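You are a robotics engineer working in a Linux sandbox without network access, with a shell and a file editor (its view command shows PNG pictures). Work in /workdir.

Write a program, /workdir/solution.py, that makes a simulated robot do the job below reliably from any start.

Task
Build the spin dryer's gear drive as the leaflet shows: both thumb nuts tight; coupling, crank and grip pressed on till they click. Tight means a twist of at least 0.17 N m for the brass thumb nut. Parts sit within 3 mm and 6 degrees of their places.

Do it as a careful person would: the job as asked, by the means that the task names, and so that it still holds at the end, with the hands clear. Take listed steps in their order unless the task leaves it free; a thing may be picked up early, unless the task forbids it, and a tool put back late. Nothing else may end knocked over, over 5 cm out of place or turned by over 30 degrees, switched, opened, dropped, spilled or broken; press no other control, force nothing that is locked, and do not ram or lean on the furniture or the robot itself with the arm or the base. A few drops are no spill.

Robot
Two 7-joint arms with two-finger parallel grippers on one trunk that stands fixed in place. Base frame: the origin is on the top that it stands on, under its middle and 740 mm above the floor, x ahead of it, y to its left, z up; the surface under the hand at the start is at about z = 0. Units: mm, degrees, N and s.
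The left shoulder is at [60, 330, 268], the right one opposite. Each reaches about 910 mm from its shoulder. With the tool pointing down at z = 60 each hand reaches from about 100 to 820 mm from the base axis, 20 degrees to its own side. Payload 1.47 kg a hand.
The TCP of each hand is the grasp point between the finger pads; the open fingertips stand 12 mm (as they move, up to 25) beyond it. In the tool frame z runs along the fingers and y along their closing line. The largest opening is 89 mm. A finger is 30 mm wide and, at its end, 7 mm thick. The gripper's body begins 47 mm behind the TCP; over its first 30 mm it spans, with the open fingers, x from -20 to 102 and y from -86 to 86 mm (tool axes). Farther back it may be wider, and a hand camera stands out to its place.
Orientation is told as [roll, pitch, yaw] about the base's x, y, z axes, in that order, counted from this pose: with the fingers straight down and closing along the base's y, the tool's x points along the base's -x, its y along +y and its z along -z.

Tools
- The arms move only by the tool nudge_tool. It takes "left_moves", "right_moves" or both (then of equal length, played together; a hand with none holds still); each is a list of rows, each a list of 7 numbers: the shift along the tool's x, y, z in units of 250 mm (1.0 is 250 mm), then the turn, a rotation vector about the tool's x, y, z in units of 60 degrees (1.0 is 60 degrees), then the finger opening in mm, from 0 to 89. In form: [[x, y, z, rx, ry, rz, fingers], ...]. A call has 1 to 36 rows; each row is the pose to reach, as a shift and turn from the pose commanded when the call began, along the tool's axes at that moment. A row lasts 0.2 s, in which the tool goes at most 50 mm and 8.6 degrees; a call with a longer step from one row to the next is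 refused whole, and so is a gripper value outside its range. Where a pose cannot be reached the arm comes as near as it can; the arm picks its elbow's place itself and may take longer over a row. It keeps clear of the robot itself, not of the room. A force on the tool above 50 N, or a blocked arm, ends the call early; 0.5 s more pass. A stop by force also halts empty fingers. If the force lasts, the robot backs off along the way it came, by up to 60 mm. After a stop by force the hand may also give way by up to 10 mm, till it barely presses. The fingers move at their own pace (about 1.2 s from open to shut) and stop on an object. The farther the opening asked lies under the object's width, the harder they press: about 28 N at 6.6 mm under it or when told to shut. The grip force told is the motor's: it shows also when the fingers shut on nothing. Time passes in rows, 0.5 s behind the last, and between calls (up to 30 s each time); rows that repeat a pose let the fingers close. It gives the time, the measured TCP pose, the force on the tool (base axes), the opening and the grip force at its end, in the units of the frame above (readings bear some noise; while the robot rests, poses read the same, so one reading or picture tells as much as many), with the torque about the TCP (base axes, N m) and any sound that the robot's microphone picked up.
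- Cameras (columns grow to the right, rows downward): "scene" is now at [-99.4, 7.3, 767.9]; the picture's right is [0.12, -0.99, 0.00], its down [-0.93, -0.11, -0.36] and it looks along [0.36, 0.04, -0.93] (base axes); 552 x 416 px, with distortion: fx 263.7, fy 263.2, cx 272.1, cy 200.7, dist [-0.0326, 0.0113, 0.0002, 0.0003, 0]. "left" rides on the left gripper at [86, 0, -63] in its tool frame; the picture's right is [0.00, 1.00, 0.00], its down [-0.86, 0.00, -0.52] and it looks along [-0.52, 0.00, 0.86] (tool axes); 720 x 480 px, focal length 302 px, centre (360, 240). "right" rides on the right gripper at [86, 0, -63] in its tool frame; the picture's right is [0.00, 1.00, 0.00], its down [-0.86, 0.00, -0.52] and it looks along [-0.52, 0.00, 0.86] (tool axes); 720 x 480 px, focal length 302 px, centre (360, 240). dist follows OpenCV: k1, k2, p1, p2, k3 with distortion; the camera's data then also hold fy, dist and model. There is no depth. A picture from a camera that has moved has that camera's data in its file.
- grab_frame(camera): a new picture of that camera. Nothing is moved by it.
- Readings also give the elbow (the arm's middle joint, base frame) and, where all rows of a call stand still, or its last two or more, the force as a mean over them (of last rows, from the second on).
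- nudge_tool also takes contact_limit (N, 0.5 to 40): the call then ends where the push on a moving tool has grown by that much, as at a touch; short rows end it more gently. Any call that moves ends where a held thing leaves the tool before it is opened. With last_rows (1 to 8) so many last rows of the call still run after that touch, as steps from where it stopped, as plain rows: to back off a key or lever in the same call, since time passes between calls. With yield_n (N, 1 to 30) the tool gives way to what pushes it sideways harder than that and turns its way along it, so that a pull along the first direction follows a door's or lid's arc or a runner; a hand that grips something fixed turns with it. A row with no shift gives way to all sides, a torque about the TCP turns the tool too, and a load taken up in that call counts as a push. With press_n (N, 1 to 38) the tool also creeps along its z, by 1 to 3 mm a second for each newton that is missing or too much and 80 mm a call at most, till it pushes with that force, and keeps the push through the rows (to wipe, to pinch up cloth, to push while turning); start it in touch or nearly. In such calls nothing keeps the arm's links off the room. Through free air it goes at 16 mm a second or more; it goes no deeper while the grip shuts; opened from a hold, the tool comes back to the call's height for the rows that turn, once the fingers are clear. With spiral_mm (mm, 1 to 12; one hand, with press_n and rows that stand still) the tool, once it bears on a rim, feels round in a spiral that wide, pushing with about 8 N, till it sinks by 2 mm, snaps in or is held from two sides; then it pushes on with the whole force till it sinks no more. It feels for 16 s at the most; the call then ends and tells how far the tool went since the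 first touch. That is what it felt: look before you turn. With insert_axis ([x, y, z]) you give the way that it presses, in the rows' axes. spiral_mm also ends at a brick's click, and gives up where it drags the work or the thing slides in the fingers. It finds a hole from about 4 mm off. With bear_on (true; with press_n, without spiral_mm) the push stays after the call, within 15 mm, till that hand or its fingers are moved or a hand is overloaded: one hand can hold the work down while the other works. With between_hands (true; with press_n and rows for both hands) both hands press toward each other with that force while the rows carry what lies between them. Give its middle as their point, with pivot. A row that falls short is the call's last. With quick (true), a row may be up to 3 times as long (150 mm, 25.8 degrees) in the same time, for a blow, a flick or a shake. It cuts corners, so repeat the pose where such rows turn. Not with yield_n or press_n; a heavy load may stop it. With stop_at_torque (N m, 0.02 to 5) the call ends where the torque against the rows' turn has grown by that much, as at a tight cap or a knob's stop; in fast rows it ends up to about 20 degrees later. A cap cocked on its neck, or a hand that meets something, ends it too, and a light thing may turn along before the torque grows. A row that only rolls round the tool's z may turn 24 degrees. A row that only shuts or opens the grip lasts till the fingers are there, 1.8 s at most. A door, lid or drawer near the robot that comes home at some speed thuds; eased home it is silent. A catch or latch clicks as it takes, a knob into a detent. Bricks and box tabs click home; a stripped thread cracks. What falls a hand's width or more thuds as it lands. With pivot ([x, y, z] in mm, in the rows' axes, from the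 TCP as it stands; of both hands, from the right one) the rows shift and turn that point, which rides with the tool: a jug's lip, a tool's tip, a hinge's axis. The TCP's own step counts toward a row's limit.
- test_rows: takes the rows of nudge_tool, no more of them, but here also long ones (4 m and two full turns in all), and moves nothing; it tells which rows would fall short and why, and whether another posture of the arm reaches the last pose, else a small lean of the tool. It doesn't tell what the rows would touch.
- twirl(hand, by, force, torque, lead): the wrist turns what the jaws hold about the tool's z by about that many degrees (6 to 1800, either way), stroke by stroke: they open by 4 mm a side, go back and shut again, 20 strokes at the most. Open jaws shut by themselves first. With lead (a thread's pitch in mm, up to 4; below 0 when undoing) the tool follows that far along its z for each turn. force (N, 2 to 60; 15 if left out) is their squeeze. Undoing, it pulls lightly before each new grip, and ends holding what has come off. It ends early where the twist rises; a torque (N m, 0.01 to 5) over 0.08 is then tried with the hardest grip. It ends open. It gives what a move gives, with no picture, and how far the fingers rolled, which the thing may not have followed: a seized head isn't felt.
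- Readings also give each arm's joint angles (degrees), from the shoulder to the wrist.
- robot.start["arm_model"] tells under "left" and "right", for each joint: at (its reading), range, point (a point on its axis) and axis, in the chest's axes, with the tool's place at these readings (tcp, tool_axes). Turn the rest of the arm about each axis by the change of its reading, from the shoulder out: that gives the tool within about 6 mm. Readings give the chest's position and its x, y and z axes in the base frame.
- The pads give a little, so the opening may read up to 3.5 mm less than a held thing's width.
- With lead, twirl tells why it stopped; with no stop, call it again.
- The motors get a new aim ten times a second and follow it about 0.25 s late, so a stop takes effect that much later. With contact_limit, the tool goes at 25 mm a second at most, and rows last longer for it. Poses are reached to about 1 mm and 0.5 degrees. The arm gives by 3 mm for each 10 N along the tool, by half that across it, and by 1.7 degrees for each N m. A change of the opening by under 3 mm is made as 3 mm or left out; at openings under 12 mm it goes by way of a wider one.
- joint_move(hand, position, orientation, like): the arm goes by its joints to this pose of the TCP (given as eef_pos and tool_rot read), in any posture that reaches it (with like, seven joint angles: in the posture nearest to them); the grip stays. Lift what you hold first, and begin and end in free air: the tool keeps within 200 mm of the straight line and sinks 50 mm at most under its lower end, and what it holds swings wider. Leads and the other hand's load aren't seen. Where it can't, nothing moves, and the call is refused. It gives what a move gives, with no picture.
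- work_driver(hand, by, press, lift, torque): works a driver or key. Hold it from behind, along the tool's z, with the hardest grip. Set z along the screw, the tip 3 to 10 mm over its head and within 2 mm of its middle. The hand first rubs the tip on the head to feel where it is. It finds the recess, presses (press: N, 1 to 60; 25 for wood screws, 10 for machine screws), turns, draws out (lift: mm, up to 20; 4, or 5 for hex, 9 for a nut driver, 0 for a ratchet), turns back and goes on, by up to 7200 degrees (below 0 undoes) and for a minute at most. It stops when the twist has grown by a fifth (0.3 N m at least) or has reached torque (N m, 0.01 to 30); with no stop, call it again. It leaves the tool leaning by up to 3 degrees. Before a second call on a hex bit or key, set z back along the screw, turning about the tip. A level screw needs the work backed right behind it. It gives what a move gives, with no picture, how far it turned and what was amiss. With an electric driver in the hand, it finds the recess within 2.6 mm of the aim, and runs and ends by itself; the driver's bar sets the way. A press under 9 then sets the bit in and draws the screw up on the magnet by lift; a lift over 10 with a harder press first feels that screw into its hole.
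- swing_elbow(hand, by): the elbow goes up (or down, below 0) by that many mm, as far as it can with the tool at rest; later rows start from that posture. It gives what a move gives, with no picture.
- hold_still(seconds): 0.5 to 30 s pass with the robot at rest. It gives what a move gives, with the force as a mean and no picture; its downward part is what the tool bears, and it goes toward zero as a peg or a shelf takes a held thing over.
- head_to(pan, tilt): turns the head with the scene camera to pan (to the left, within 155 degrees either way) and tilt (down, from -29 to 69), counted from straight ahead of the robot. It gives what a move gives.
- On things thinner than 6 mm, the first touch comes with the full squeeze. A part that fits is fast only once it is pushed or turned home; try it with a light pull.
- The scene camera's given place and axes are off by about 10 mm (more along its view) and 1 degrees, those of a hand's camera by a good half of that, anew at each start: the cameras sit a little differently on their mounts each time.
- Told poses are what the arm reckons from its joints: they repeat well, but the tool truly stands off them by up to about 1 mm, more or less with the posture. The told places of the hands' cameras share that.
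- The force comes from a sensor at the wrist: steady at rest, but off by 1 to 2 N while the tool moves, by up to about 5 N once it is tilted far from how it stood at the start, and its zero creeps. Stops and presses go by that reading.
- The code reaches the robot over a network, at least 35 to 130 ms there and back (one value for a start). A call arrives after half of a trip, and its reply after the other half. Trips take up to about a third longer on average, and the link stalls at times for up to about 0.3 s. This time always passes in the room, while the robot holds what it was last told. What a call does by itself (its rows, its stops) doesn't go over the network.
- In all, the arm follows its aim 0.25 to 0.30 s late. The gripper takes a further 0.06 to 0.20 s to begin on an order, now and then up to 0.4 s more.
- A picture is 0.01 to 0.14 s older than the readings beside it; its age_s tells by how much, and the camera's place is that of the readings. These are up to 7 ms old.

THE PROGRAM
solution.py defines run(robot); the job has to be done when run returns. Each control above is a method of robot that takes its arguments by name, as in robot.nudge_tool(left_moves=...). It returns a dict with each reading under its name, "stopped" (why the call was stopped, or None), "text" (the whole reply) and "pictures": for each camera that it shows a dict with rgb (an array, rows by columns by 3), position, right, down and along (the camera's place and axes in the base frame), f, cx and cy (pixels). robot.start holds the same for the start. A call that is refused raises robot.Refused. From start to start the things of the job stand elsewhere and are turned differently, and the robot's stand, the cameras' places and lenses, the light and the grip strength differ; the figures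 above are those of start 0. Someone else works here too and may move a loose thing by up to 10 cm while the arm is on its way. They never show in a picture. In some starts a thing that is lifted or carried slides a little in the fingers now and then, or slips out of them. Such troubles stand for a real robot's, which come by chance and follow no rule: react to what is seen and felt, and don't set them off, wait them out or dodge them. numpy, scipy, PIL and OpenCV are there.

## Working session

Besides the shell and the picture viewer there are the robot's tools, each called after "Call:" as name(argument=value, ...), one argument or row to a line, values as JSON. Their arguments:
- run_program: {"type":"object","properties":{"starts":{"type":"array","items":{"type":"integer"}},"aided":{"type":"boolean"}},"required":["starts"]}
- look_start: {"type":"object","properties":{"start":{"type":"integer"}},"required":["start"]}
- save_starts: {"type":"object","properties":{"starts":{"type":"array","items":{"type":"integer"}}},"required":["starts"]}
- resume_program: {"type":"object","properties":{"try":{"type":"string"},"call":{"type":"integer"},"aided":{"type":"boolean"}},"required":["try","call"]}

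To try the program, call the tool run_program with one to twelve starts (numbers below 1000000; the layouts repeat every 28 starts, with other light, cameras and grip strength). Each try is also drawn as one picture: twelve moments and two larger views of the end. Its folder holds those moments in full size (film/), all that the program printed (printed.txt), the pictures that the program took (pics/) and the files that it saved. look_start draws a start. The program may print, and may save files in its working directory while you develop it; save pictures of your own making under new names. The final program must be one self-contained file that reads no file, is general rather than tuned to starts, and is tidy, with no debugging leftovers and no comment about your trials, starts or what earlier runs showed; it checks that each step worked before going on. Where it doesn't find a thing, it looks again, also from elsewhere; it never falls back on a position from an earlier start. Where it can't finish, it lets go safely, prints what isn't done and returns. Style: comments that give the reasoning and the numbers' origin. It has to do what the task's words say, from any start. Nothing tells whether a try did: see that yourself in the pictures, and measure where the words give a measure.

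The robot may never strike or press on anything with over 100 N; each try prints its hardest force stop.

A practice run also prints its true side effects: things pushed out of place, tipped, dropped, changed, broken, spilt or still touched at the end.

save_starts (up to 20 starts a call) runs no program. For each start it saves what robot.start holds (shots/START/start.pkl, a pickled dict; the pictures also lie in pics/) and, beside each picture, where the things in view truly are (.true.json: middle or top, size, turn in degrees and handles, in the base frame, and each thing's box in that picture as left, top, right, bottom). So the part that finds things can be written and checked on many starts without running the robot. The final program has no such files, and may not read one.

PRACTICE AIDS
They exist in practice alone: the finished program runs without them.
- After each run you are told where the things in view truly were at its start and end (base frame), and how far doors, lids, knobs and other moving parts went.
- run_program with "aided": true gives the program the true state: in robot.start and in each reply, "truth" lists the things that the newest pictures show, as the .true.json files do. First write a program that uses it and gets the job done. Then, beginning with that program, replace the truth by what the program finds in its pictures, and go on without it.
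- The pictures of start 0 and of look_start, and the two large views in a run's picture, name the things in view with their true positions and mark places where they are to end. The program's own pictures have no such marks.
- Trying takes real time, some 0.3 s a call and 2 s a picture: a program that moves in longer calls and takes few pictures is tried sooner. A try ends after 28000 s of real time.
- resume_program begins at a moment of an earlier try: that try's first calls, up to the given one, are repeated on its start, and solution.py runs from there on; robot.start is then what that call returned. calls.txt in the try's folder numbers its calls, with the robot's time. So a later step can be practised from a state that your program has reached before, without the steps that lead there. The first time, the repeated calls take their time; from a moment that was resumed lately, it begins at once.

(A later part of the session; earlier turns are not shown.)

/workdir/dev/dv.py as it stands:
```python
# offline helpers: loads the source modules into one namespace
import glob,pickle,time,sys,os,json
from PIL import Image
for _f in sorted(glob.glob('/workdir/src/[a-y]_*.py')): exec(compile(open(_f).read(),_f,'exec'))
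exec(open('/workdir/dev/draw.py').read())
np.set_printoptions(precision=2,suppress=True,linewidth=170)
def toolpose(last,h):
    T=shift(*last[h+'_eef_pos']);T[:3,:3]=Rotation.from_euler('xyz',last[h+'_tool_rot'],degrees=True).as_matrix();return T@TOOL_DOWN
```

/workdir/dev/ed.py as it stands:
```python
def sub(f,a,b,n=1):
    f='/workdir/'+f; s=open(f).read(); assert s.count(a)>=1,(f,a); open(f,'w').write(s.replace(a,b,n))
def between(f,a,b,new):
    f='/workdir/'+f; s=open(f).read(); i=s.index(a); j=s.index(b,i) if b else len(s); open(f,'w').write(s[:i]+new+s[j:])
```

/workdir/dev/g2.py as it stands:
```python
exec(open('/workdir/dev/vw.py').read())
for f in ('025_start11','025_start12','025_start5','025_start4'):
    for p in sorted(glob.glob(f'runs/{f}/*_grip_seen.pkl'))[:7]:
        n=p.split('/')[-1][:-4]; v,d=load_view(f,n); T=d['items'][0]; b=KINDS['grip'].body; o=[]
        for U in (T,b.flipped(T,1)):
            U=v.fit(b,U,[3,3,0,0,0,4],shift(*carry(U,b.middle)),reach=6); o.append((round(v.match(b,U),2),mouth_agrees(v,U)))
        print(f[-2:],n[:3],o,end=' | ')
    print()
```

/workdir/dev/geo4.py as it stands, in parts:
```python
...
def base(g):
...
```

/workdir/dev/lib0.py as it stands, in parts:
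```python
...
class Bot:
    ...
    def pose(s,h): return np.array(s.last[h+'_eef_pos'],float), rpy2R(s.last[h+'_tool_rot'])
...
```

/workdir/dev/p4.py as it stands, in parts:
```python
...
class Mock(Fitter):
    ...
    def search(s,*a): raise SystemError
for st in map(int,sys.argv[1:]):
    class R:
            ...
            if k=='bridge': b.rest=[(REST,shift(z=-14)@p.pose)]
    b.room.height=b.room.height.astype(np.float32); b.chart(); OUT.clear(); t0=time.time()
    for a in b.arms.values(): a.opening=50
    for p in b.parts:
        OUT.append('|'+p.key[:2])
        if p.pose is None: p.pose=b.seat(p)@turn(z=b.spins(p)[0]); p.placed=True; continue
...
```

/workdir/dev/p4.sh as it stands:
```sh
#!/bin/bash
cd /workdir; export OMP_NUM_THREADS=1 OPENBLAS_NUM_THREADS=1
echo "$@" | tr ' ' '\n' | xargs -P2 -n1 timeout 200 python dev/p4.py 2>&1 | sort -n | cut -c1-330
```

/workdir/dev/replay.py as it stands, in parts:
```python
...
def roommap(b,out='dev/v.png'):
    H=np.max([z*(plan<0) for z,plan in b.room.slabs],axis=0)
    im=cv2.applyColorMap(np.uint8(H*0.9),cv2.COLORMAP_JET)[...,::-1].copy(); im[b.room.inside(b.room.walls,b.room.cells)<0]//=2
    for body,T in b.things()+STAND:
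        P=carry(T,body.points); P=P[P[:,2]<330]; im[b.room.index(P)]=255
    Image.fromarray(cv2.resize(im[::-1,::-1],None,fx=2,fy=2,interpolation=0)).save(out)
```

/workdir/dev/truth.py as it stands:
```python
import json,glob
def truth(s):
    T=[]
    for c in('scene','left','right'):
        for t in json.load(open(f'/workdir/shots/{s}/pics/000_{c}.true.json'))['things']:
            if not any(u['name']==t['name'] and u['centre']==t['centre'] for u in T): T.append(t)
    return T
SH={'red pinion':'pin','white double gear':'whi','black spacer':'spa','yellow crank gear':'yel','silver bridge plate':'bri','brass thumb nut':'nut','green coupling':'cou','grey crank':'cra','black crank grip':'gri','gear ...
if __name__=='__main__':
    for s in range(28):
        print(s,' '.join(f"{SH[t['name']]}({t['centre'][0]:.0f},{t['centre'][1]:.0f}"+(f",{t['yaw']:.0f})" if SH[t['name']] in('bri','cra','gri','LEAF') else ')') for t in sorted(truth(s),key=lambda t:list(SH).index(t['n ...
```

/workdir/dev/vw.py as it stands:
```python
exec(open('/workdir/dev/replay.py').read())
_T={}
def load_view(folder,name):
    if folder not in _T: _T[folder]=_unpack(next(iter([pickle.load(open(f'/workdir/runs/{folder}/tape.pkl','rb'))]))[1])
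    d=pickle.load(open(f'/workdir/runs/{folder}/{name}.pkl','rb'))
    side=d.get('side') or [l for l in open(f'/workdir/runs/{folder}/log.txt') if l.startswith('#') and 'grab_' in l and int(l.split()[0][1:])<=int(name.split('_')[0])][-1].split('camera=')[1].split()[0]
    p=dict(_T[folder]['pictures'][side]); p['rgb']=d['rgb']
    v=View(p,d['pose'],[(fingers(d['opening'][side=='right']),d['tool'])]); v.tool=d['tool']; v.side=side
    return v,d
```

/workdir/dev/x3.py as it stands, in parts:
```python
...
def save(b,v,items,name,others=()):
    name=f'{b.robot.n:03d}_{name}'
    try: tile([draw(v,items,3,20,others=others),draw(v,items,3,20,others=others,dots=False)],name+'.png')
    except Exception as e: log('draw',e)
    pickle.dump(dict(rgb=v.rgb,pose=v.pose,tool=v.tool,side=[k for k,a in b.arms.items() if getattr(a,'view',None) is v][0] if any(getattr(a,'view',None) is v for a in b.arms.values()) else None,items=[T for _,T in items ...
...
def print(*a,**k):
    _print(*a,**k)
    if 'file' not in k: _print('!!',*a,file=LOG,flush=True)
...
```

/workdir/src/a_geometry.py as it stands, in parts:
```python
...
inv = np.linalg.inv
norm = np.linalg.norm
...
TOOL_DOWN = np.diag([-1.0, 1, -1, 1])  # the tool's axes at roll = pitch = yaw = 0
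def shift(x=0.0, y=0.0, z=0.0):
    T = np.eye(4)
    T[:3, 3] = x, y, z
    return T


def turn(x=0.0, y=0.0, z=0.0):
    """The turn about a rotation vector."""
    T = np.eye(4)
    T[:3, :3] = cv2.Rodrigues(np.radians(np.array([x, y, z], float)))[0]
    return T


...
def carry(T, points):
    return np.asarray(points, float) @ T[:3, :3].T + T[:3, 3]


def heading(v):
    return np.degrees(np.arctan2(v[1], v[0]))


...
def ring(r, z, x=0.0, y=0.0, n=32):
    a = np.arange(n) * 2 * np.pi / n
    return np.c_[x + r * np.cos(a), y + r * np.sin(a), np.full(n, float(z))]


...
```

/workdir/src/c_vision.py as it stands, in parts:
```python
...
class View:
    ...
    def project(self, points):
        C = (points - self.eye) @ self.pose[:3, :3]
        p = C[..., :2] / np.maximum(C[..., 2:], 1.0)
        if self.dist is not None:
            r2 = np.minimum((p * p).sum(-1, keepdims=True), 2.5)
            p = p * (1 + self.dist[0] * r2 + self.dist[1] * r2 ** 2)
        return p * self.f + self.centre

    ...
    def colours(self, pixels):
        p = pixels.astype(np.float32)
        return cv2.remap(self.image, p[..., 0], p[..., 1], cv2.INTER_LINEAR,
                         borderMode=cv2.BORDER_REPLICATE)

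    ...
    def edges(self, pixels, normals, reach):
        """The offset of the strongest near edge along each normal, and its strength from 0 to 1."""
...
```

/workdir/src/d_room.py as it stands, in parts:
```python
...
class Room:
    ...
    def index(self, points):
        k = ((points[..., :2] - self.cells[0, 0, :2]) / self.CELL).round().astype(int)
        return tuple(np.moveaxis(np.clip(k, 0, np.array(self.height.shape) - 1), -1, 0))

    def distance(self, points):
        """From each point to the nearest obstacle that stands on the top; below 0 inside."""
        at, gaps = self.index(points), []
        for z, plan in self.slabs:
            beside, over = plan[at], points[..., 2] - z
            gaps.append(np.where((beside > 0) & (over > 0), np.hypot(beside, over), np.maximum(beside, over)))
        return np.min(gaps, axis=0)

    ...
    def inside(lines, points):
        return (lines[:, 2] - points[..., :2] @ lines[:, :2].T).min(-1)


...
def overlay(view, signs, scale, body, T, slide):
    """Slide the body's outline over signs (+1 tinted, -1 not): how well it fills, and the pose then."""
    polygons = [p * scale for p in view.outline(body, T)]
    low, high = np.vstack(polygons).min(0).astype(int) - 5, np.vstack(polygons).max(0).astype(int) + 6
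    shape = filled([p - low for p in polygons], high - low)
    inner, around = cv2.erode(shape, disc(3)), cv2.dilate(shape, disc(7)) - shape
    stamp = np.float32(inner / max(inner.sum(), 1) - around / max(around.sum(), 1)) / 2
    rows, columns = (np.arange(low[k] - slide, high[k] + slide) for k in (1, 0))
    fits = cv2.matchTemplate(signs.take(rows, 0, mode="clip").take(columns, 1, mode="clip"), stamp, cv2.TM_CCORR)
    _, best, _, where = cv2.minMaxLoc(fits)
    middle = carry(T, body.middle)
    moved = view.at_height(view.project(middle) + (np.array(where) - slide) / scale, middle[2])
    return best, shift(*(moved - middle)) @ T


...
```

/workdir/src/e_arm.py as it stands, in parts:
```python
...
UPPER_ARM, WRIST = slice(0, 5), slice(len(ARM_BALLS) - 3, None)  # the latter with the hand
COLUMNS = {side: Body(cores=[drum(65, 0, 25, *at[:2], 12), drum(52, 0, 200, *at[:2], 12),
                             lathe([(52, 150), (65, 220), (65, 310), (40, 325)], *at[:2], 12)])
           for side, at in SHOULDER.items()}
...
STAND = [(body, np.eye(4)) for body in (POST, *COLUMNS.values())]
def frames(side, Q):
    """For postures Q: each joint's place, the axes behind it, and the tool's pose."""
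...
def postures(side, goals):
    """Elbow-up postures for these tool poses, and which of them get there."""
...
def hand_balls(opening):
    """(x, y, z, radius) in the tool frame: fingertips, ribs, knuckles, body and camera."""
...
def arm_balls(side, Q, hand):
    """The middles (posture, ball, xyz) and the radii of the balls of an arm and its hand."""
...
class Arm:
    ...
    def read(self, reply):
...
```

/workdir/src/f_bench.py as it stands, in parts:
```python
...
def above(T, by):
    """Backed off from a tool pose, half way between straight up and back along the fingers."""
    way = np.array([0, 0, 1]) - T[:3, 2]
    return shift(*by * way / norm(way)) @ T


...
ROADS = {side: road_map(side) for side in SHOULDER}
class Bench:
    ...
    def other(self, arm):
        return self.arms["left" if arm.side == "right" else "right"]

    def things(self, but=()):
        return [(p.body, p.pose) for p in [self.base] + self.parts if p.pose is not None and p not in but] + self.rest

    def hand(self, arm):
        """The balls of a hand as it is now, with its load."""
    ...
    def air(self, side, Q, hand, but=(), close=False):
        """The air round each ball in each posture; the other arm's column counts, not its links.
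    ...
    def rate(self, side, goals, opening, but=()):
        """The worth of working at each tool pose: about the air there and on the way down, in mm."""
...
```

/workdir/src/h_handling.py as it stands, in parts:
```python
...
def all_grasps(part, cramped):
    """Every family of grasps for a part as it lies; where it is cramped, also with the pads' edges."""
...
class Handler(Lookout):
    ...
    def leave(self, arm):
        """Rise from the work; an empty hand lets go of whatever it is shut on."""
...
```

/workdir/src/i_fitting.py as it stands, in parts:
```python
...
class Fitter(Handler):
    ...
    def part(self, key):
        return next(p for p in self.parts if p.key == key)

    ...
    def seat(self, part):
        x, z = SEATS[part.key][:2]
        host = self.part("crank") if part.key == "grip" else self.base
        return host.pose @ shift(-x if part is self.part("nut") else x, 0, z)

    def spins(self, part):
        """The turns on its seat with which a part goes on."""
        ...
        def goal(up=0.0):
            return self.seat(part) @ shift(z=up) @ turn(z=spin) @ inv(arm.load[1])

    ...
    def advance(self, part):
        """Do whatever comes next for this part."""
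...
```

View /workdir/dev/v.png

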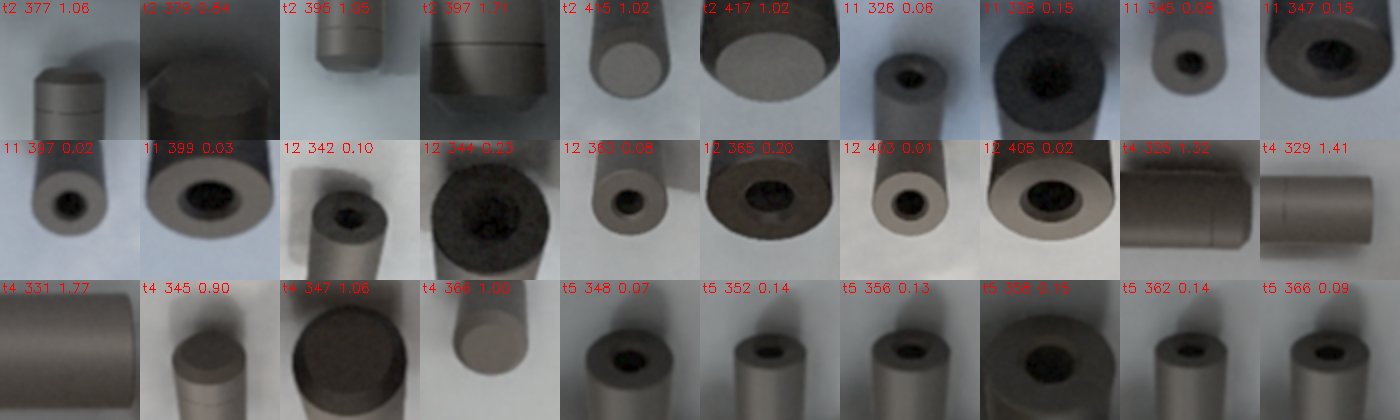

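```bash
cd /workdir && python - <<'E'
exec(open('dev/ed.py').read())
between('src/h_handling.py','    hole, face = (np.array([view.colours','\n\ndef true_spin','''    hole, face = (view.colours(view.project(carry(T, [ring(r, end + z) for z in range(-3, 4)]))).mean(2) for r in (2, 6.5))
    # The hole is under a quarter as bright as the face round it.
    return 1 if (np.median(hole, 1) < np.percentile(face, 25, axis=1) / 2).any() == (end == 0) else -1
''')
E
python dev/g2.py; time dev/p4.sh $(seq 0 27)
```

```text
11 326 [(0.61, -1), (0.6, 1)] | 11 328 [(0.47, -1), (0.38, 1)] | 11 345 [(0.96, -1), (0.68, 1)] | 11 347 [(0.72, -1), (0.45, 1)] | 11 397 [(0.94, -1), (0.68, 1)] | 11 399 [(0.67, -1), (0.48, 1)] | 
12 342 [(0.85, -1), (0.77, 1)] | 12 344 [(0.81, -1), (0.64, 1)] | 12 363 [(0.8, -1), (0.73, 1)] | 12 365 [(0.55, -1), (0.63, 1)] | 12 403 [(0.78, -1), (0.77, 1)] | 12 405 [(0.49, -1), (0.69, 1)] | 
t5 348 [(0.55, -1), (0.51, 1)] | t5 352 [(0.64, 1), (0.59, -1)] | t5 356 [(0.56, 1), (0.51, -1)] | t5 358 [(0.49, -1), (0.43, 1)] | t5 362 [(0.64, 1), (0.6, -1)] | t5 366 [(0.57, 1), (0.53, -1)] | t5 368 [(0.48, -1), (0.42, 1)] | 
t4 325 [(0.75, 0), (0.67, 0)] | t4 329 [(0.73, 0), (0.57, 0)] | t4 331 [(0.78, 0), (0.53, 0)] | t4 345 [(0.72, 1), (0.59, -1)] | t4 347 [(0.64, 1), (0.49, -1)] | t4 366 [(0.89, 1), (0.44, -1)] | t4 368 [(0.76, 1), (0.36, -1)] | 
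0 |pi l9 M11 |wh r26 M26 |sp r22 M15 |ye l20/25 r18 M26 |br r14 M26 |nu l16/25 r13 M16 s168 |nu r19 M15 s168 |co l15 M12 |cr r3/34 r14 M26 |gr r19/55 r15 M22 37s
1 |pi r16 M16 |wh r20 M18 |sp r22 M8 |ye l19 M11 |br r17 M20 |nu r16 M13 s168 |nu r12 M13 s168 |co r12 M23 |cr r13/55 r15 M25 |gr r26/55 r16 M26 22s
2 |pi |wh r18 M13 |sp l20 M13 |ye r19 M18 |br r14 M14 |nu l26 M15 s168 |nu l17 M16 s168 |co l16 M26 |cr l12/90 l26/55 r26 M19 |gr l23/111 l14/41 r17 M26 28s
3 |pi l26/25 l22 M17 |wh l25/45 l22 M18 |sp r10 M11 |ye r26/25 r26 M24 |br l26 M20 |nu l26 M10 s168 |nu l14 M14 s168 |co l11/25 l14 M23 |cr l19/90 r8/48 r15 M26 |gr l24/104 l20/41 r24 M26 36s
4 |pi l16 M16 |wh l19/25 l24 M17 |sp l12 M8 |ye l18 M17 |br l24 M17 |nu l16 M11 s168 |nu l11 M13 s168 |co l14 M19 |cr l24/55 l13 M18 |gr l26/83 [right arm finds no free wa] l22/90 l14/41 l15 M20 22s
5 |pi r16 M15 |wh r16 M15 |sp l17/25 l11 M15 |ye r16 M17 |br r16 M16 |nu r12 M12 s168 |nu r17 M10 s168 |co r23/25 r16 M16 |cr r22/69 r17 M18 |gr r26/104 r17/41 r17 M22 24s
6 |pi l26 M23 |wh l18/45 l18 M22 |sp r18 M9 |ye r26 M22 |br r14 M20 |nu r17 M14 s168 |nu l20 M16 s168 |co l17 M26 |cr l5/90 l11/41 l17 M26 |gr l12/48 r14 M26 24s
7 |pi r16 M14 |wh l17/25 r16 M14 |sp l15 M15 |ye r17 M15 |br r15 M14 |nu r26/25 r15 M10 s168 |nu r14 M10 s168 |co r19 M15 |cr r23/55 r15 M16 |gr r17/125 r17/41 r17 M20 26s
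8 |pi r16 M16 |wh l21 M16 |sp l17 M15 |ye r17 M19 |br r17 M18 |nu l22 M16 s168 |nu r15 M12 s168 |co r19 M19 |cr r26/55 r19 M20 |gr l10/69 r19 M23 22s
9 |pi r19/25 r24 M12 |wh r14 M13 |sp r13 M8 |ye r18 M15 |br r15 M14 |nu r12 M11 s168 |nu l18/25 r16 M9 s168 |co r18 M14 |cr r20/62 r19 M16 |gr r15/69 r22 M21 26s
10 |pi r26 M16 |wh r26 M18 |sp l14 M9 |ye r26 M21 |br l26 M21 |nu r18 M14 s168 |nu l18 M16 s168 |co [DRAG] FAIL |cr l14/69 [right arm finds no free wa] l14 M25 |gr r26/111 r25/41 r26 M26 46s
11 |pi r14 M16 |wh l24 M19 |sp l19 M15 |ye r19 M18 |br r14 M16 |nu r14/25 r13 M13 s168 |nu r11 M11 s168 |co r11 M17 |cr r11/55 r12 M19 |gr r3/62 r20 M23 23s
12 |pi l24 M14 |wh r16 M13 |sp l26 M15 |ye r17 M16 |br r15 M14 |nu |nu r14 M7 s168 |co r12 M13 |cr r23/55 r22 M17 |gr r10/69 r16 M23 19s
13 |pi r15 M13 |wh r15 M15 |sp l19 M15 |ye l26 M26 |br r14 M16 |nu r22/25 r14 M13 s168 |nu r13/25 r26 M8 s168 |co l26 M26 |cr r26/55 r26 M19 |gr [DRAG] FAIL 32s
14 |pi l16 M14 |wh r16 M11 |sp r26/25 l11 M15 |ye r19 M13 |br r17 M12 |nu r14 M11 s168 |nu r22/25 r16 M7 s168 |co l18/25 r13 M11 |cr r26/55 r13 M15 |gr r26/55 r18 M20 28s
15 |pi l11/25 l18 M26 |wh l17 M26 |sp r20 M8 |ye r20 M15 |br r11 M12 |nu l10 M15 s168 |nu l24 M16 s168 |co l19 M26 |cr l26/62 r26 M17 |gr l26/76 l18/41 r26 M25 27s
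16 |pi r21/25 [left arm finds no free way] r13/25 [left arm finds no free way] r8/45 l18 [left arm finds no free way] l18 [left arm finds no free way] l18 [left arm finds no free way] l18 [left arm finds no free way] l18 [left arm finds no free way] FAIL |wh r23 M18 |sp r21/45 l16 [left arm finds no free way] r23/25 l25 M9 |ye r
17 |pi r15 M11 |wh r24/25 r20 M12 |sp l12 M15 |ye r17 M14 |br r14 M12 |nu r11 M10 s168 |nu r12 M8 s168 |co l3/45 r17 M13 |cr r26/55 r14 M15 |gr r22/55 r17 M20 25s
18 |pi l22 M26 |wh l26 M26 |sp l26 M14 |ye r17 M15 |br r14 M11 |nu l26 M16 s168 |nu l20 M16 s168 |co r18/25 l14 M26 |cr l1/90 r18/41 r26 M16 |gr l6/97 r26/69 r24 M25 31s
19 |pi l21 M17 |wh r21 M19 |sp l19 M8 |ye l10/45 l13 M21 |br l26 M20 |nu r22 M15 s168 |nu r18 M13 s168 |co l26 M23 |cr r8/90 r15/55 r12 M26 |gr l17/90 r19/20 r20 M26 31s
20 |pi r19 M16 |wh r24 M18 |sp r17 M10 |ye r18/25 r26 M22 |br l9/25 l22 M20 |nu r18 M15 s168 |nu l1/25 l16 M15 s168 |co r19 M23 |cr l22/90 r15/41 r20 M25 |gr l8/20 r26 M26 35s
21 |pi l21/25 r17 M16 |wh r17 M18 |sp r16/45 l10 M14 |ye r26/45 [left arm finds no free way] r25 M19 |br r16 M18 |nu r17 M13 s168 |nu r12 M12 s168 |co r12 M19 |cr r9/41 r18 M20 |gr r26/55 r16 M24 31s
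22 |pi l26/25 l18 M20 |wh l20/25 l19 M19 |sp r12 M9 |ye r22 M22 |br l26 M21 |nu r11 M14 s168 |nu r12 M13 s168 |co l26 M24 |cr l22/83 r22/20 r13 M25 |gr l17/90 r26/20 r14 M26 39s
23 |pi r23 M19 |wh l16 M18 |sp r26 M13 |ye l15 M21 |br l26 M20 |nu l16 M11 s168 |nu l15 M13 s168 |co r16 M24 |cr l18/69 r14/45 r16 M26 |gr l26/83 l17/41 l22 M21 32s
24 |pi r23 M16 |wh r26/25 r26 M18 |sp l26 M9 |ye r24 M21 |br l25/25 l18 M20 |nu r16 M14 s168 |nu l15 M16 s168 |co l23 M25 |cr r15/55 l13 M25 |gr [DRAG] FAIL 37s
25 |pi r22 M18 |wh r20 M21 |sp r13 M12 |ye l17 M19 |br l26 M20 |nu r26 M16 s168 |nu l14 M13 s168 |co l26 M22 |cr l9/104 r14/41 r20 M10 |gr r15/69 r20 M26 26s
26 |pi l22 M10 |wh r18 M18 |sp l17/45 l22 M15 |ye l26 M26 |br r14 M20 |nu r16 M13 s168 |nu r15 M13 s168 |co r21 M23 |cr |gr l9/69 r19 M26 26s
27 |pi r15/25 r22 M12 |wh r26/25 r23 M12 |sp r14 M7 |ye r17 M13 |br r18 M13 |nu r13 M10 s168 |nu r12 M9 s168 |co r13 M14 |cr r23/55 r13 M15 |gr r26/55 r15 M18 30s
real	7m3.122s
user	13m30.890s
sys	0m18.321s
```

```bash
cd /workdir && python - <<'E'
s=open('dev/p4.py').read()
i=s.index('for st in map'); j=s.index('    for p in b.parts:\n        OUT.append')
head=s[:i]; body=s[i:j].replace('for st in map(int,sys.argv[1:]):','def mock(st):').replace('; OUT.clear(); t0=time.time()','')
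open('dev/mock.py','w').write(head+body+'    return b\n')
open('dev/p4.py','w').write("exec(open('/workdir/dev/mock.py').read())\nfor st in map(int,sys.argv[1:]):\n    b=mock(st); OUT.clear(); t0=time.time()\n"+s[j:])
E
cat > dev/p5.py <<'E'
exec(open('/workdir/dev/mock.py').read())
def why(b,side,T,opening,but):
    Q,ok=postures(side,[above(T,u*80) for u in (0,.25,1)])
    if not ok.all(): return 'unreach'+str(ok.astype(int))+str(Q[0].round())
    m,r=arm_balls(side,Q,hand_balls(opening)); flat=m.reshape(-1,3)
    g=lambda th:(np.min([bd.distance(carry(inv(U),flat)) for bd,U in th],axis=0).reshape(m.shape[:2])-r)
    own=norm(m[:,WRIST,None]-m[:,None,UPPER_ARM],axis=-1)-r[UPPER_ARM]
    m2,r2=arm_balls(side,Q,hand_balls(89))
    d=dict(top=(m[...,2]-r).min(),things=g(b.things(but))[:,5:].min(),room=(b.room.distance(m)-r)[:,5:].min(),wall=(b.room.inside(b.room.walls,m)-r).min(),stand=g([t for t in STAND if t[0] is not COLUMNS[side]]).min(),own=(own.min(2)-r[WRIST]).min(),
      col=min((c.distance(m2[:,WRIST].reshape(-1,3)).reshape(3,-1)-r2[WRIST]).min() for c in COLUMNS.values())-20)
    return ' '.join(f'{k}{v:.0f}' for k,v in d.items() if v<8)+' q'+str(Q[0].round())
if __name__=='__main__':
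  for st,key in ((10,'coupling'),(13,'grip'),(24,'grip')):
    b=mock(st); p=b.part(key); print(st,key,p.pose[:3,3].round(),p.pose[:3,2].round(2))
    for side in ('left','right'):
        res=[]
        for w,H,D in all_grasps(p,False):
            for G in H: res.append((why(b,side,p.pose@G,w+16,b.parts),(p.pose@G)[:3,2].round(1),(p.pose@G)[:3,0].round(1),w))
        rr=[r for r in res if 'unreach' not in r[0]]; print(side,len(res),len(rr))
        sc=lambda r:-min([8]+[int(x) for x in re.findall(r'[a-z](-?\d+)',r[0])])
        for r in sorted(rr,key=sc)[:5]: print('   ',*r)
E
python dev/p5.py; cat dev/k1.py; cat dev/x4.py
```

```text
10 coupling [ 164. -370.    0.] [0. 0. 1.]
left 96 59
    top4 col-6 q[  68.   69.    1.   50.   47.   72. -114.] [-0.7 -0.2 -0.7] [-0.7 -0.2  0.7] 21.7
    top4 col-14 q[74. 63.  0. 55. 28. 64. 80.] [-0.4 -0.1 -0.9] [ 0.9  0.3 -0.4] 21.7
    top4 stand5 col-15 q[  74.   63.    0.   55.   28.   64. -100.] [-0.4 -0.1 -0.9] [-0.9 -0.3  0.4] 21.7
    top4 col-16 q[  69.   57.    1.   72.   56.   55. -113.] [-0.6 -0.4 -0.7] [-0.6 -0.4  0.7] 21.7
    top4 col-19 q[  72.   50.    1.   85.   68.   40. -112.] [-0.5 -0.5 -0.7] [-0.5 -0.5  0.7] 21.7
right 96 3
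    top4 col-19 q[ 19.  -6.   0. 170. -23.  60. 171.] [-0.5 -0.5 -0.7] [-0.5 -0.5  0.7] 21.7
    top4 col-23 q[ -69.   -9.   -0.  173.   27.   59. -170.] [ 0.1  0.7 -0.7] [0.1 0.7 0.7] 21.7
    top4 col-23 q[ 29. -10.   0. 174. -28.  59. 169.] [-0.3 -0.6 -0.7] [-0.3 -0.6  0.7] 21.7
13 grip [ 160. -390.   11.] [-0.97 -0.22  0.  ]
left 37 2
    top3 stand-47 col-71 q[84. 50. -0. 87. -8. 19. 14.] [ 0.1 -0.4 -0.9] [ 0.2 -0.9  0.4] 37.9
    top3 stand-47 col-71 q[  84.   50.   -0.   87.   -8.   19. -166.] [ 0.1 -0.4 -0.9] [-0.2  0.9 -0.4] 37.9
right 37 3
    top2 col-18 q[ -9.  -8.   0. 170. -17.  59.  -8.] [-0.7 -0.2 -0.7] [ 0.7  0.2 -0.7] 21.9
    top2 col-19 q[-11. -17.   0. 175. -16.  56. 169.] [-0.6 -0.1 -0.8] [-0.8 -0.2  0.6] 21.9
    top2 col-19 q[-11. -17.   0. 175. -16.  56. -11.] [-0.6 -0.1 -0.8] [ 0.8  0.2 -0.6] 21.9
24 grip [142.   1.  11.] [-1.   -0.07  0.  ]
left 37 33
    top7 stand8 q[ 78.   0.   0. 155.  16.  26.  68.] [-0.1 -0.  -1. ] [ 1.   0.1 -0.1] 21.9
    top4 things7 q[ 74.   2.   0. 153.  28.  31.  54.] [-0.2 -0.  -1. ] [ 1.   0.1 -0.2] 21.9
    top2 q[  58.   15.    0.  140.   45.   57. -154.] [-0.7 -0.  -0.7] [-0.7 -0.1  0.7] 21.9
    top2 things-0 q[  55.   20.    0.  137.   46.   64. -157.] [-0.8 -0.1 -0.7] [-0.7 -0.   0.8] 21.9
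    top2 stand-1 q[  62.   11.    0.  144.   43.   50. -149.] [-0.6 -0.  -0.8] [-0.8 -0.1  0.6] 21.9
right 37 34
    top7 stand8 q[ 78.   1.   0. 155.  15.  28.  61.] [-0.1 -0.  -1. ] [ 1.   0.1 -0.1] 21.9
    top4 things7 q[ 74.   3.   0. 152.  25.  33.  49.] [-0.2 -0.  -1. ] [ 1.   0.1 -0.2] 21.9
    top2 q[  59.   17.    0.  137.   39.   60. -155.] [-0.7 -0.  -0.7] [-0.7 -0.1  0.7] 21.9
    top2 things-0 q[  56.   22.    0.  133.   40.   67. -158.] [-0.8 -0.1 -0.7] [-0.7 -0.   0.8] 21.9
    top2 stand-1 q[  62.   13.    0.  141.   38.   53. -151.] [-0.6 -0.  -0.8] [-0.8 -0.1  0.6] 21.9
exec(open('/workdir/dev/dv.py').read())
out=pickle.load(open('runs/026_start10/body.pkl','rb'))
def gaps(Q):
    m,r=arm_balls('left',Q,hand_balls(89))
    return [(b.distance(m.reshape(-1,3)).reshape(len(m),-1)-r) for b in (POST,COLUMNS['right'])]
ok=[]
for T,Q,t in out:
    g=gaps(Q)
    if "body" in t: print(T[:2,3].round(),'lean%.0f'%(180-tilt(T)),[(x.min(1).round(),int(x.min(0).argmin())) for x in g],re.findall(r'row (\d): the arm would meet[^;]*; short by ([\d.]+)',t))
    if t.startswith('every'): ok.append([(round(float(x.min())),int(x.min(0).argmin())) for x in g])
print(sorted(o[0] for o in ok)[:12]); print(sorted(o[1] for o in ok)[:12])
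for p,e in (((176.8,-357.3,52.8),(0,45.1,45.7)),((177.1,-361.7,50.5),(-0.2,45,33.1)),((192.7,-387.2,50.2),(0,-25.3,-119.6))):
    T=toolpose({'l_eef_pos':p,'l_tool_rot':e},'l'); print([(round(float(x.min())),int(x.min(0).argmin())) for x in gaps(postures('left',T)[0])])

from PIL import Image
def run(robot):
    arm=Arm(robot,'right')
    def look(name):
        r=robot.grab_frame(camera='right'); Image.fromarray(r['pictures']['right']['rgb']).save(name+'.png')
        print(name,[(t['centre'],t['yaw']) for t in r['truth'] if 'bridge p' in t['name']])
    T=shift(368,-303,50)@turn(z=-87)@TOOL_DOWN
    arm.asked=0; arm.line(shift(z=100)@T); arm.line(T,mm=10); look('a')
    arm.line(shift(z=-25)@T,mm=1.5,contact_limit=3); print(arm.pose[:3,3],arm.force)
    for k in range(3):
        arm.play([shift(x=2*i,y=i*0.5)@arm.pose for i in (1,2,3,4,4,4)],press_n=8); print(arm.pose[:3,3],arm.force)
    arm.line(shift(z=100)@T); look('b')
```

```bash
cd /workdir && cat > dev/p6.py <<'E'
__name__='x'
exec(open('/workdir/dev/p5.py').read())
b=mock(10); p=b.part('coupling')
for side in ('left','right'):
  for lean in (35,45,55,62,70):
    res=[]
    for a in range(0,360,10):
        for sg in (1,-1):
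            T=p.pose@shift(z=9)@turn(z=a)@turn(y=sg*lean)@TOOL_DOWN@shift(sg*10,0,-14)
            Q,ok=postures(side,[above(T,u*80) for u in (0,.25,1)])
            if ok.all():
                m2,r2=arm_balls(side,Q,hand_balls(89)); g=(COLUMNS['right'].distance(m2[:,WRIST].reshape(-1,3)).reshape(3,-1)-r2[WRIST])
                res.append((round(b.rate(side,[T],30,b.parts)[0],1),a,sg,round(g.min()),np.unravel_index(g.argmin(),g.shape),why(b,side,T,30,b.parts)))
    print(side,lean,len(res)); [print('    ',*r) for r in sorted(res,key=lambda r:-r[0])[:3]]
b=mock(24)
for p in b.parts[:-1]: p.pose=b.seat(p)@turn(z=b.spins(p)[0]); p.placed=True
p=b.part('grip'); print(b.base.pose[:3,3],heading(b.base.pose[:,0]),b.rest[0][1][:3,3])
for side in ('left','right'):
    for w,H,D in all_grasps(p,False):
        r=b.rate(side,p.pose@H,w+8,[p])
        for k in np.argsort(-r)[:3]: print(side,w,r[k].round(1),why(b,side,p.pose@H[k],w+8,[p]),(p.pose@H[k])[:3,2].round(1),(p.pose@H[k])[:3,0].round(1))
E
python dev/p6.py
```

```text
left 35 33
     -101.6 30 -1 6 (np.int64(0), np.int64(15)) top-2 things-0 col-14 q[71. 66.  1. 53. 38. 67. 72.]
     -101.6 40 -1 0 (np.int64(0), np.int64(15)) top-2 things1 col-20 q[72. 59.  1. 66. 42. 56. 76.]
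     -101.6 50 -1 -3 (np.int64(0), np.int64(15)) top-2 things6 col-23 q[73. 55.  1. 75. 46. 46. 80.]
left 45 34
     -74.7 30 -1 9 (np.int64(0), np.int64(15)) top-6 things-14 col-11 q[68. 69.  1. 50. 47. 72. 66.]
     -74.7 40 -1 3 (np.int64(0), np.int64(15)) top-6 things-14 col-17 q[69. 61.  1. 66. 53. 60. 67.]
     -74.7 50 -1 -1 (np.int64(0), np.int64(15)) top-6 things-14 col-21 q[71. 55.  1. 76. 60. 49. 68.]
left 55 34
     -38.0 210 1 13 (np.int64(0), np.int64(6)) top-1 room-8 col-7 q[  65.   75.    1.   44.   55.   78. -117.]
     -38.0 220 1 5 (np.int64(0), np.int64(6)) top-1 col-15 q[  66.   64.    1.   64.   63.   65. -121.]
     -38.0 230 1 1 (np.int64(0), np.int64(6)) top-1 col-19 q[  68.   57.    1.   76.   71.   55. -123.]
left 62 33
     -25.5 220 1 7 (np.int64(0), np.int64(6)) top-0 things8 room-6 col-13 q[  64.   67.    1.   62.   68.   70. -125.]
     -35.3 230 1 2 (np.int64(0), np.int64(6)) top-0 things5 col-18 q[  66.   60.    1.   76.   78.   60. -129.]
     -36.2 210 1 15 (np.int64(0), np.int64(6)) top-0 room-36 col-5 q[  63.   81.    1.   36.   61.   84. -118.]
left 70 30
     -31.5 230 1 4 (np.int64(0), np.int64(6)) top1 things-1 room2 col-16 q[  64.   63.    1.   74.   84.   66. -134.]
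     -36.7 220 1 10 (np.int64(0), np.int64(6)) top1 things-1 room-37 col-10 q[  63.   71.    1.   58.   74.   76. -128.]
     -37.2 240 1 1 (np.int64(0), np.int64(5)) top1 things-0 col-19 q[  66.   57.    1.   85.   96.   58. -139.]
right 35 17
     -101.6 0 -1 32 (np.int64(0), np.int64(15)) top-2 q[-17. -11.   0. 170.  -3.  55.  -2.]
     -101.6 10 -1 23 (np.int64(0), np.int64(15)) top-2 things-0 col3 q[-12. -11.   0. 171.  -7.  55.  -4.]
     -101.6 20 -1 14 (np.int64(0), np.int64(15)) top-2 things-0 col-6 q[ -7. -12.   0. 172. -10.  55.  -6.]
right 45 23
     -74.6 70 -1 -4 (np.int64(0), np.int64(23)) top-6 things3 col-24 q[ 24.  -8.   0. 173. -28.  58. -10.]
     -74.6 90 1 -4 (np.int64(0), np.int64(17)) top-1 col-24 q[ -68.   -8.   -0.  174.   28.   57. -170.]
     -74.6 250 1 -4 (np.int64(0), np.int64(10)) top-1 col-24 q[ 24.  -8.   0. 173. -28.  58. 170.]
right 55 23
     -49.6 0 -1 38 (np.int64(0), np.int64(15)) top-25 q[-15.  13.  -0. 153.  -3.  69.  -1.]
     -49.6 10 -1 30 (np.int64(0), np.int64(15)) top-25 things-10 q[ -9.  12.  -0. 154.  -6.  69.  -2.]
     -49.6 20 -1 21 (np.int64(0), np.int64(15)) top-25 things-21 room-3 col1 q[ -3.  12.  -0. 155. -10.  68.  -3.]
right 62 27
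     -76.3 0 -1 40 (np.int64(0), np.int64(15)) top-38 things5 q[-15.  20.  -0. 147.  -3.  75.  -1.]
     -76.3 10 -1 32 (np.int64(0), np.int64(15)) top-38 things-9 q[ -9.  20.  -0. 148.  -6.  74.  -1.]
     -76.3 20 -1 24 (np.int64(0), np.int64(15)) top-38 things-18 room-20 col4 q[ -2.  19.  -0. 149.  -9.  74.  -2.]
right 70 31
     -105.9 0 -1 43 (np.int64(0), np.int64(15)) top-53 things-1 q[-15.  28.  -0. 141.  -3.  81.  -1.]
     -105.9 10 -1 35 (np.int64(0), np.int64(15)) top-53 things-9 q[ -8.  28.  -0. 141.  -6.  80.  -1.]
     -105.9 20 -1 27 (np.int64(0), np.int64(15)) top-53 things-23 room-30 col7 q[ -1.  28.  -0. 143.  -9.  80.  -2.]
[207.8  -52.28   0.  ] -100.93057214794946 [ 255. -354.    0.]
left 21.9 -8.5 things-3 stand-9 q[ 80.  -1.  -0. 157.  -0.  24.  84.] [-0.  0. -1.] [1.  0.1 0. ]
left 21.9 -10.3 top2 things-2 stand-10 q[  70.    4.    0.  150.   35.   37. -136.] [-0.4 -0.  -0.9] [-0.9 -0.1  0.4]
left 21.9 -13.2 top2 things-7 stand-4 q[  66.    7.    0.  147.   40.   43. -143.] [-0.5 -0.  -0.9] [-0.9 -0.1  0.5]
left 37.9 -13.3 top2 things8 stand-13 q[ 81.  16.  -0. 132.  -3.  57.  -3.] [-0.   0.4 -0.9] [ 0.1 -0.9 -0.4]
left 37.9 -19.9 top2 stand-20 q[ 79.   1.   0. 157.   0.  22.  -7.] [-0.  0. -1.] [ 0.1 -1.  -0. ]
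left 37.9 -999.0 unreach[1 1 0][  91.    2.   -5.  153.  148.    0. -148.] [ 0.  -0.4 -0.9] [ 0.1 -0.9  0.4]
right 21.9 -8.5 things-3 stand-9 q[ 80.  -1.  -0. 157.   0.  24.  76.] [-0.  0. -1.] [1.  0.1 0. ]
right 21.9 -10.3 top2 things-2 stand-10 q[  70.    6.    0.  148.   31.   39. -140.] [-0.4 -0.  -0.9] [-0.9 -0.1  0.4]
right 21.9 -13.2 top2 things-7 stand-4 q[  67.    9.    0.  145.   35.   46. -147.] [-0.5 -0.  -0.9] [-0.9 -0.1  0.5]
right 37.9 -18.9 top2 stand-19 q[ 82.  16.  -0. 132.  -6.  56.  -7.] [ 0.  -0.4 -0.9] [-0.1  0.9 -0.4]
right 37.9 -19.9 top2 stand-20 q[ 79.   1.   0. 157.   0.  22. 165.] [-0.  0. -1.] [ 0.1 -1.  -0. ]
right 37.9 -19.9 top2 stand-20 q[ 79.   1.   0. 157.   0.  22. -15.] [-0.  0. -1.] [-0.1  1.   0. ]
```

View /workdir/shots/24/pics/000_scene.png

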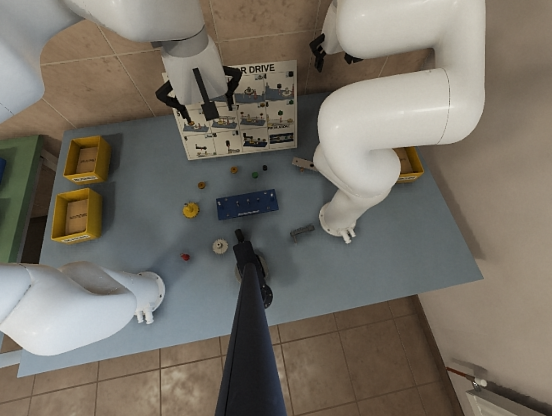

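```bash
cd /workdir && cat > dev/p6.py <<'E'
__name__='x'
exec(open('/workdir/dev/p5.py').read())
exec('def roommap'+open('/workdir/dev/replay.py').read().split('def roommap')[1])
b=mock(16); roommap(b); print(b.room.walls.round(2),b.room.edges.round(2),b.base.pose[:3,3])
for s,a in b.arms.items():
    a.opening=50; print(s,a.pose[:3,3].round(),a.joints,b.air(s,a.joints,b.hand(a)).min())
a=b.arms['left']; N=ROADS['left'][0]; air=b.air('left',N,b.hand(a)); A=air.min(1).reshape(29,6,6,5)
for k,be in enumerate(range(-168,169,12)): i=A[k].argmax(); print(be,A[k].max().round(),np.array(np.unravel_index(i,(6,6,5))),air.reshape(29,180,-1)[k,i].argmin(),end=' | ')
E
python dev/p6.py; python - <<'E'
from PIL import Image
a=Image.open('/workdir/dev/v.png'); b=Image.open('/workdir/shots/16/pics/000_scene.png'); a=a.resize((a.width*416//a.height,416)); o=Image.new('RGB',(a.width+b.width,416)); o.paste(a); o.paste(b,(a.width,0)); o.save('/workdir/dev/v.png')
E
```

```text
[[ -0.64   0.77 378.24]
 [  0.64  -0.77 878.39]
 [  0.77   0.64 589.24]] [[ -0.64   0.77 378.24]
 [ -0.77  -0.64 251.52]
 [  0.64  -0.77 878.39]
 [  0.77   0.64 589.24]] [191.86 -43.84   0.  ]
left [319.  31. 372.] [  41.1  -15.6    6.7  109.4    1.8   86.1 -132.6] 67.55870398091986
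right [ 373. -333.  350.] [  75.6  -56.2  -42.8  123.   -35.3  102.1 -140. ] 71.08806634149494
-168 -38.0 [5 0 0] 16 | -156 -60.0 [5 0 0] 16 | -144 -73.0 [5 0 0] 16 | -132 -79.0 [0 0 0] 16 | -120 -77.0 [0 0 2] 16 | -108 -66.0 [0 0 0] 16 | -96 -47.0 [0 0 0] 16 | -84 -22.0 [0 0 0] 16 | -72 1.0 [0 0 0] 14 | -60 17.0 [0 0 0] 14 | -48 37.0 [0 0 2] 14 | -36 31.0 [0 1 0] 16 | -24 5.0 [0 1 4] 7 | -12 -12.0 [0 2 0] 16 | 0 7.0 [0 2 4] 7 | 12 14.0 [0 3 3] 16 | 24 58.0 [0 3 4] 12 | 36 76.0 [0 5 4] 12 | 48 95.0 [1 4 3] 18 | 60 95.0 [0 4 1] 1 | 72 79.0 [0 4 2] 1 | 84 64.0 [0 4 4] 1 | 96 52.0 [0 4 3] 1 | 108 15.0 [0 4 4] 11 | 120 11.0 [0 1 4] 3 | 132 24.0 [0 2 0] 2 | 144 30.0 [0 0 0] 1 | 156 33.0 [0 0 0] 1 | 168 22.0 [4 0 1] 16 | 
```

View /workdir/dev/v.png

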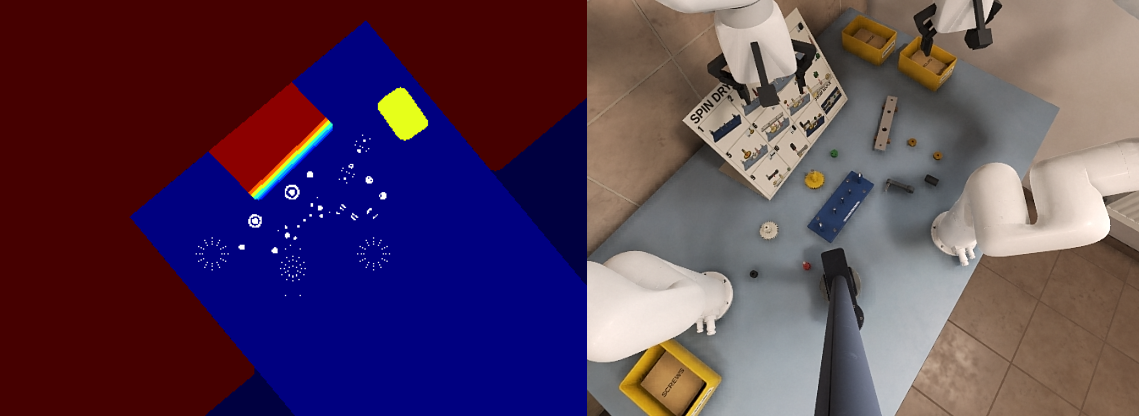

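```bash
cd /workdir && cat > dev/p6.py <<'E'
__name__='x'
exec(open('/workdir/dev/p5.py').read())
def route(s,arm,goal=None,parking=None):
    try: r=Bench.route(s,arm,goal,parking)
    except Trouble:
        h=s.hand(arm); a0=s.air(arm.side,arm.joints,h); print('NOWAY',arm.side,arm.joints.round(),None if goal is None else goal.round(),a0.min().round(),a0.argmin(),'other',s.other(arm).joints.round(),s.other(arm).pose[:3,3].round(),None if parking is None else (parking.min(),(parking<1e4).sum(),np.unique(ROADS[arm.side][0][parking<1e4,0])));raise
    if V: print(arm.side,'park' if goal is None else 'go',[list(map(int,q[[0,1,3,6]])) for q in r],frames(arm.side,r[-1])[2][0][:3,3].round()); 
    return r
Mock.route=route
V=1
b=mock(16)
for a in b.arms.values(): a.opening=50
for k in range(6):
    try: b.advance(b.parts[0])
    except Trouble as e: print(e);b.shunned.append(b.errand); [b.leave(a) for a in b.arms.values()]
print(OUT)
E
python dev/p6.py
```

```text
right go [[-4, -31, 126, -189], [85, 17, 111, 6]] [ 77.  89. 121.]
NOWAY left [  41.  -16.    7.  109.    2.   86. -133.] None 68.0 4 other [  -5.  -32.    3.  126.    2.   86. -189.] [ 373. -333.  350.] (np.float64(74.0745146786453), np.int64(1651), array([-168., -156., -144., -132., -120., -108.,  -96.,  -84.,  -72.,  108.,  120.,  132.,  144.,  156.,  168.]))
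the left arm finds no free way
right go [[-1, -31, 126, -189], [95, 15, 115, -21]] [ 64.  87. 121.]
NOWAY left [  41.  -16.    7.  109.    2.   86. -133.] None 68.0 4 other [  -1.  -32.    1.  126.    0.   86. -189.] [ 373. -333.  350.] (np.float64(52.18241668002656), np.int64(1644), array([-168., -156., -144., -132., -120., -108.,  -96.,  -84.,  -72.,  -60.,  -48.,  -36.,  108.,  120.,  132.,  144.,  156.,  168.]))
the left arm finds no free way
right go [[0, -31, 126, -189], [72, 13, 80, -150], [73, 33, 93, -158]] [100. 102. 116.]
left park [[41, -15, 109, -132], [24, -6, 92, -150], [12, -6, 92, -150]] [481. 241. 420.]
right go [[74, 33, 94, -158], [96, -44, 133, -150], [132, -44, 133, -30], [144, -6, 127, 90], [149, 11, 130, 127]] [-282.   23.  116.]
left park [[12, -6, 92, -150], [24, -6, 92, -150]] [453. 155. 420.]
NOWAY left [  24.   -7.   -0.   93.   -0.   94. -150.] [141.   1.  -0. 135.  -0.  44.  33.] 58.0 12 other [149.  13.  -0. 130. -66.  48. 128.] [-281.   25.  110.] None
the left arm finds no free way
NOWAY left [  24.   -7.    0.   93.   -0.   94. -150.] [141.   1.  -0. 135.  -0.  44.  78.] 58.0 12 other [149.  13.  -0. 130. -66.  48. 128.] [-281.   25.  110.] None
the left arm finds no free way
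['r21/25', 'r13/25', 'r8/45', 'l18', 'l18']
```

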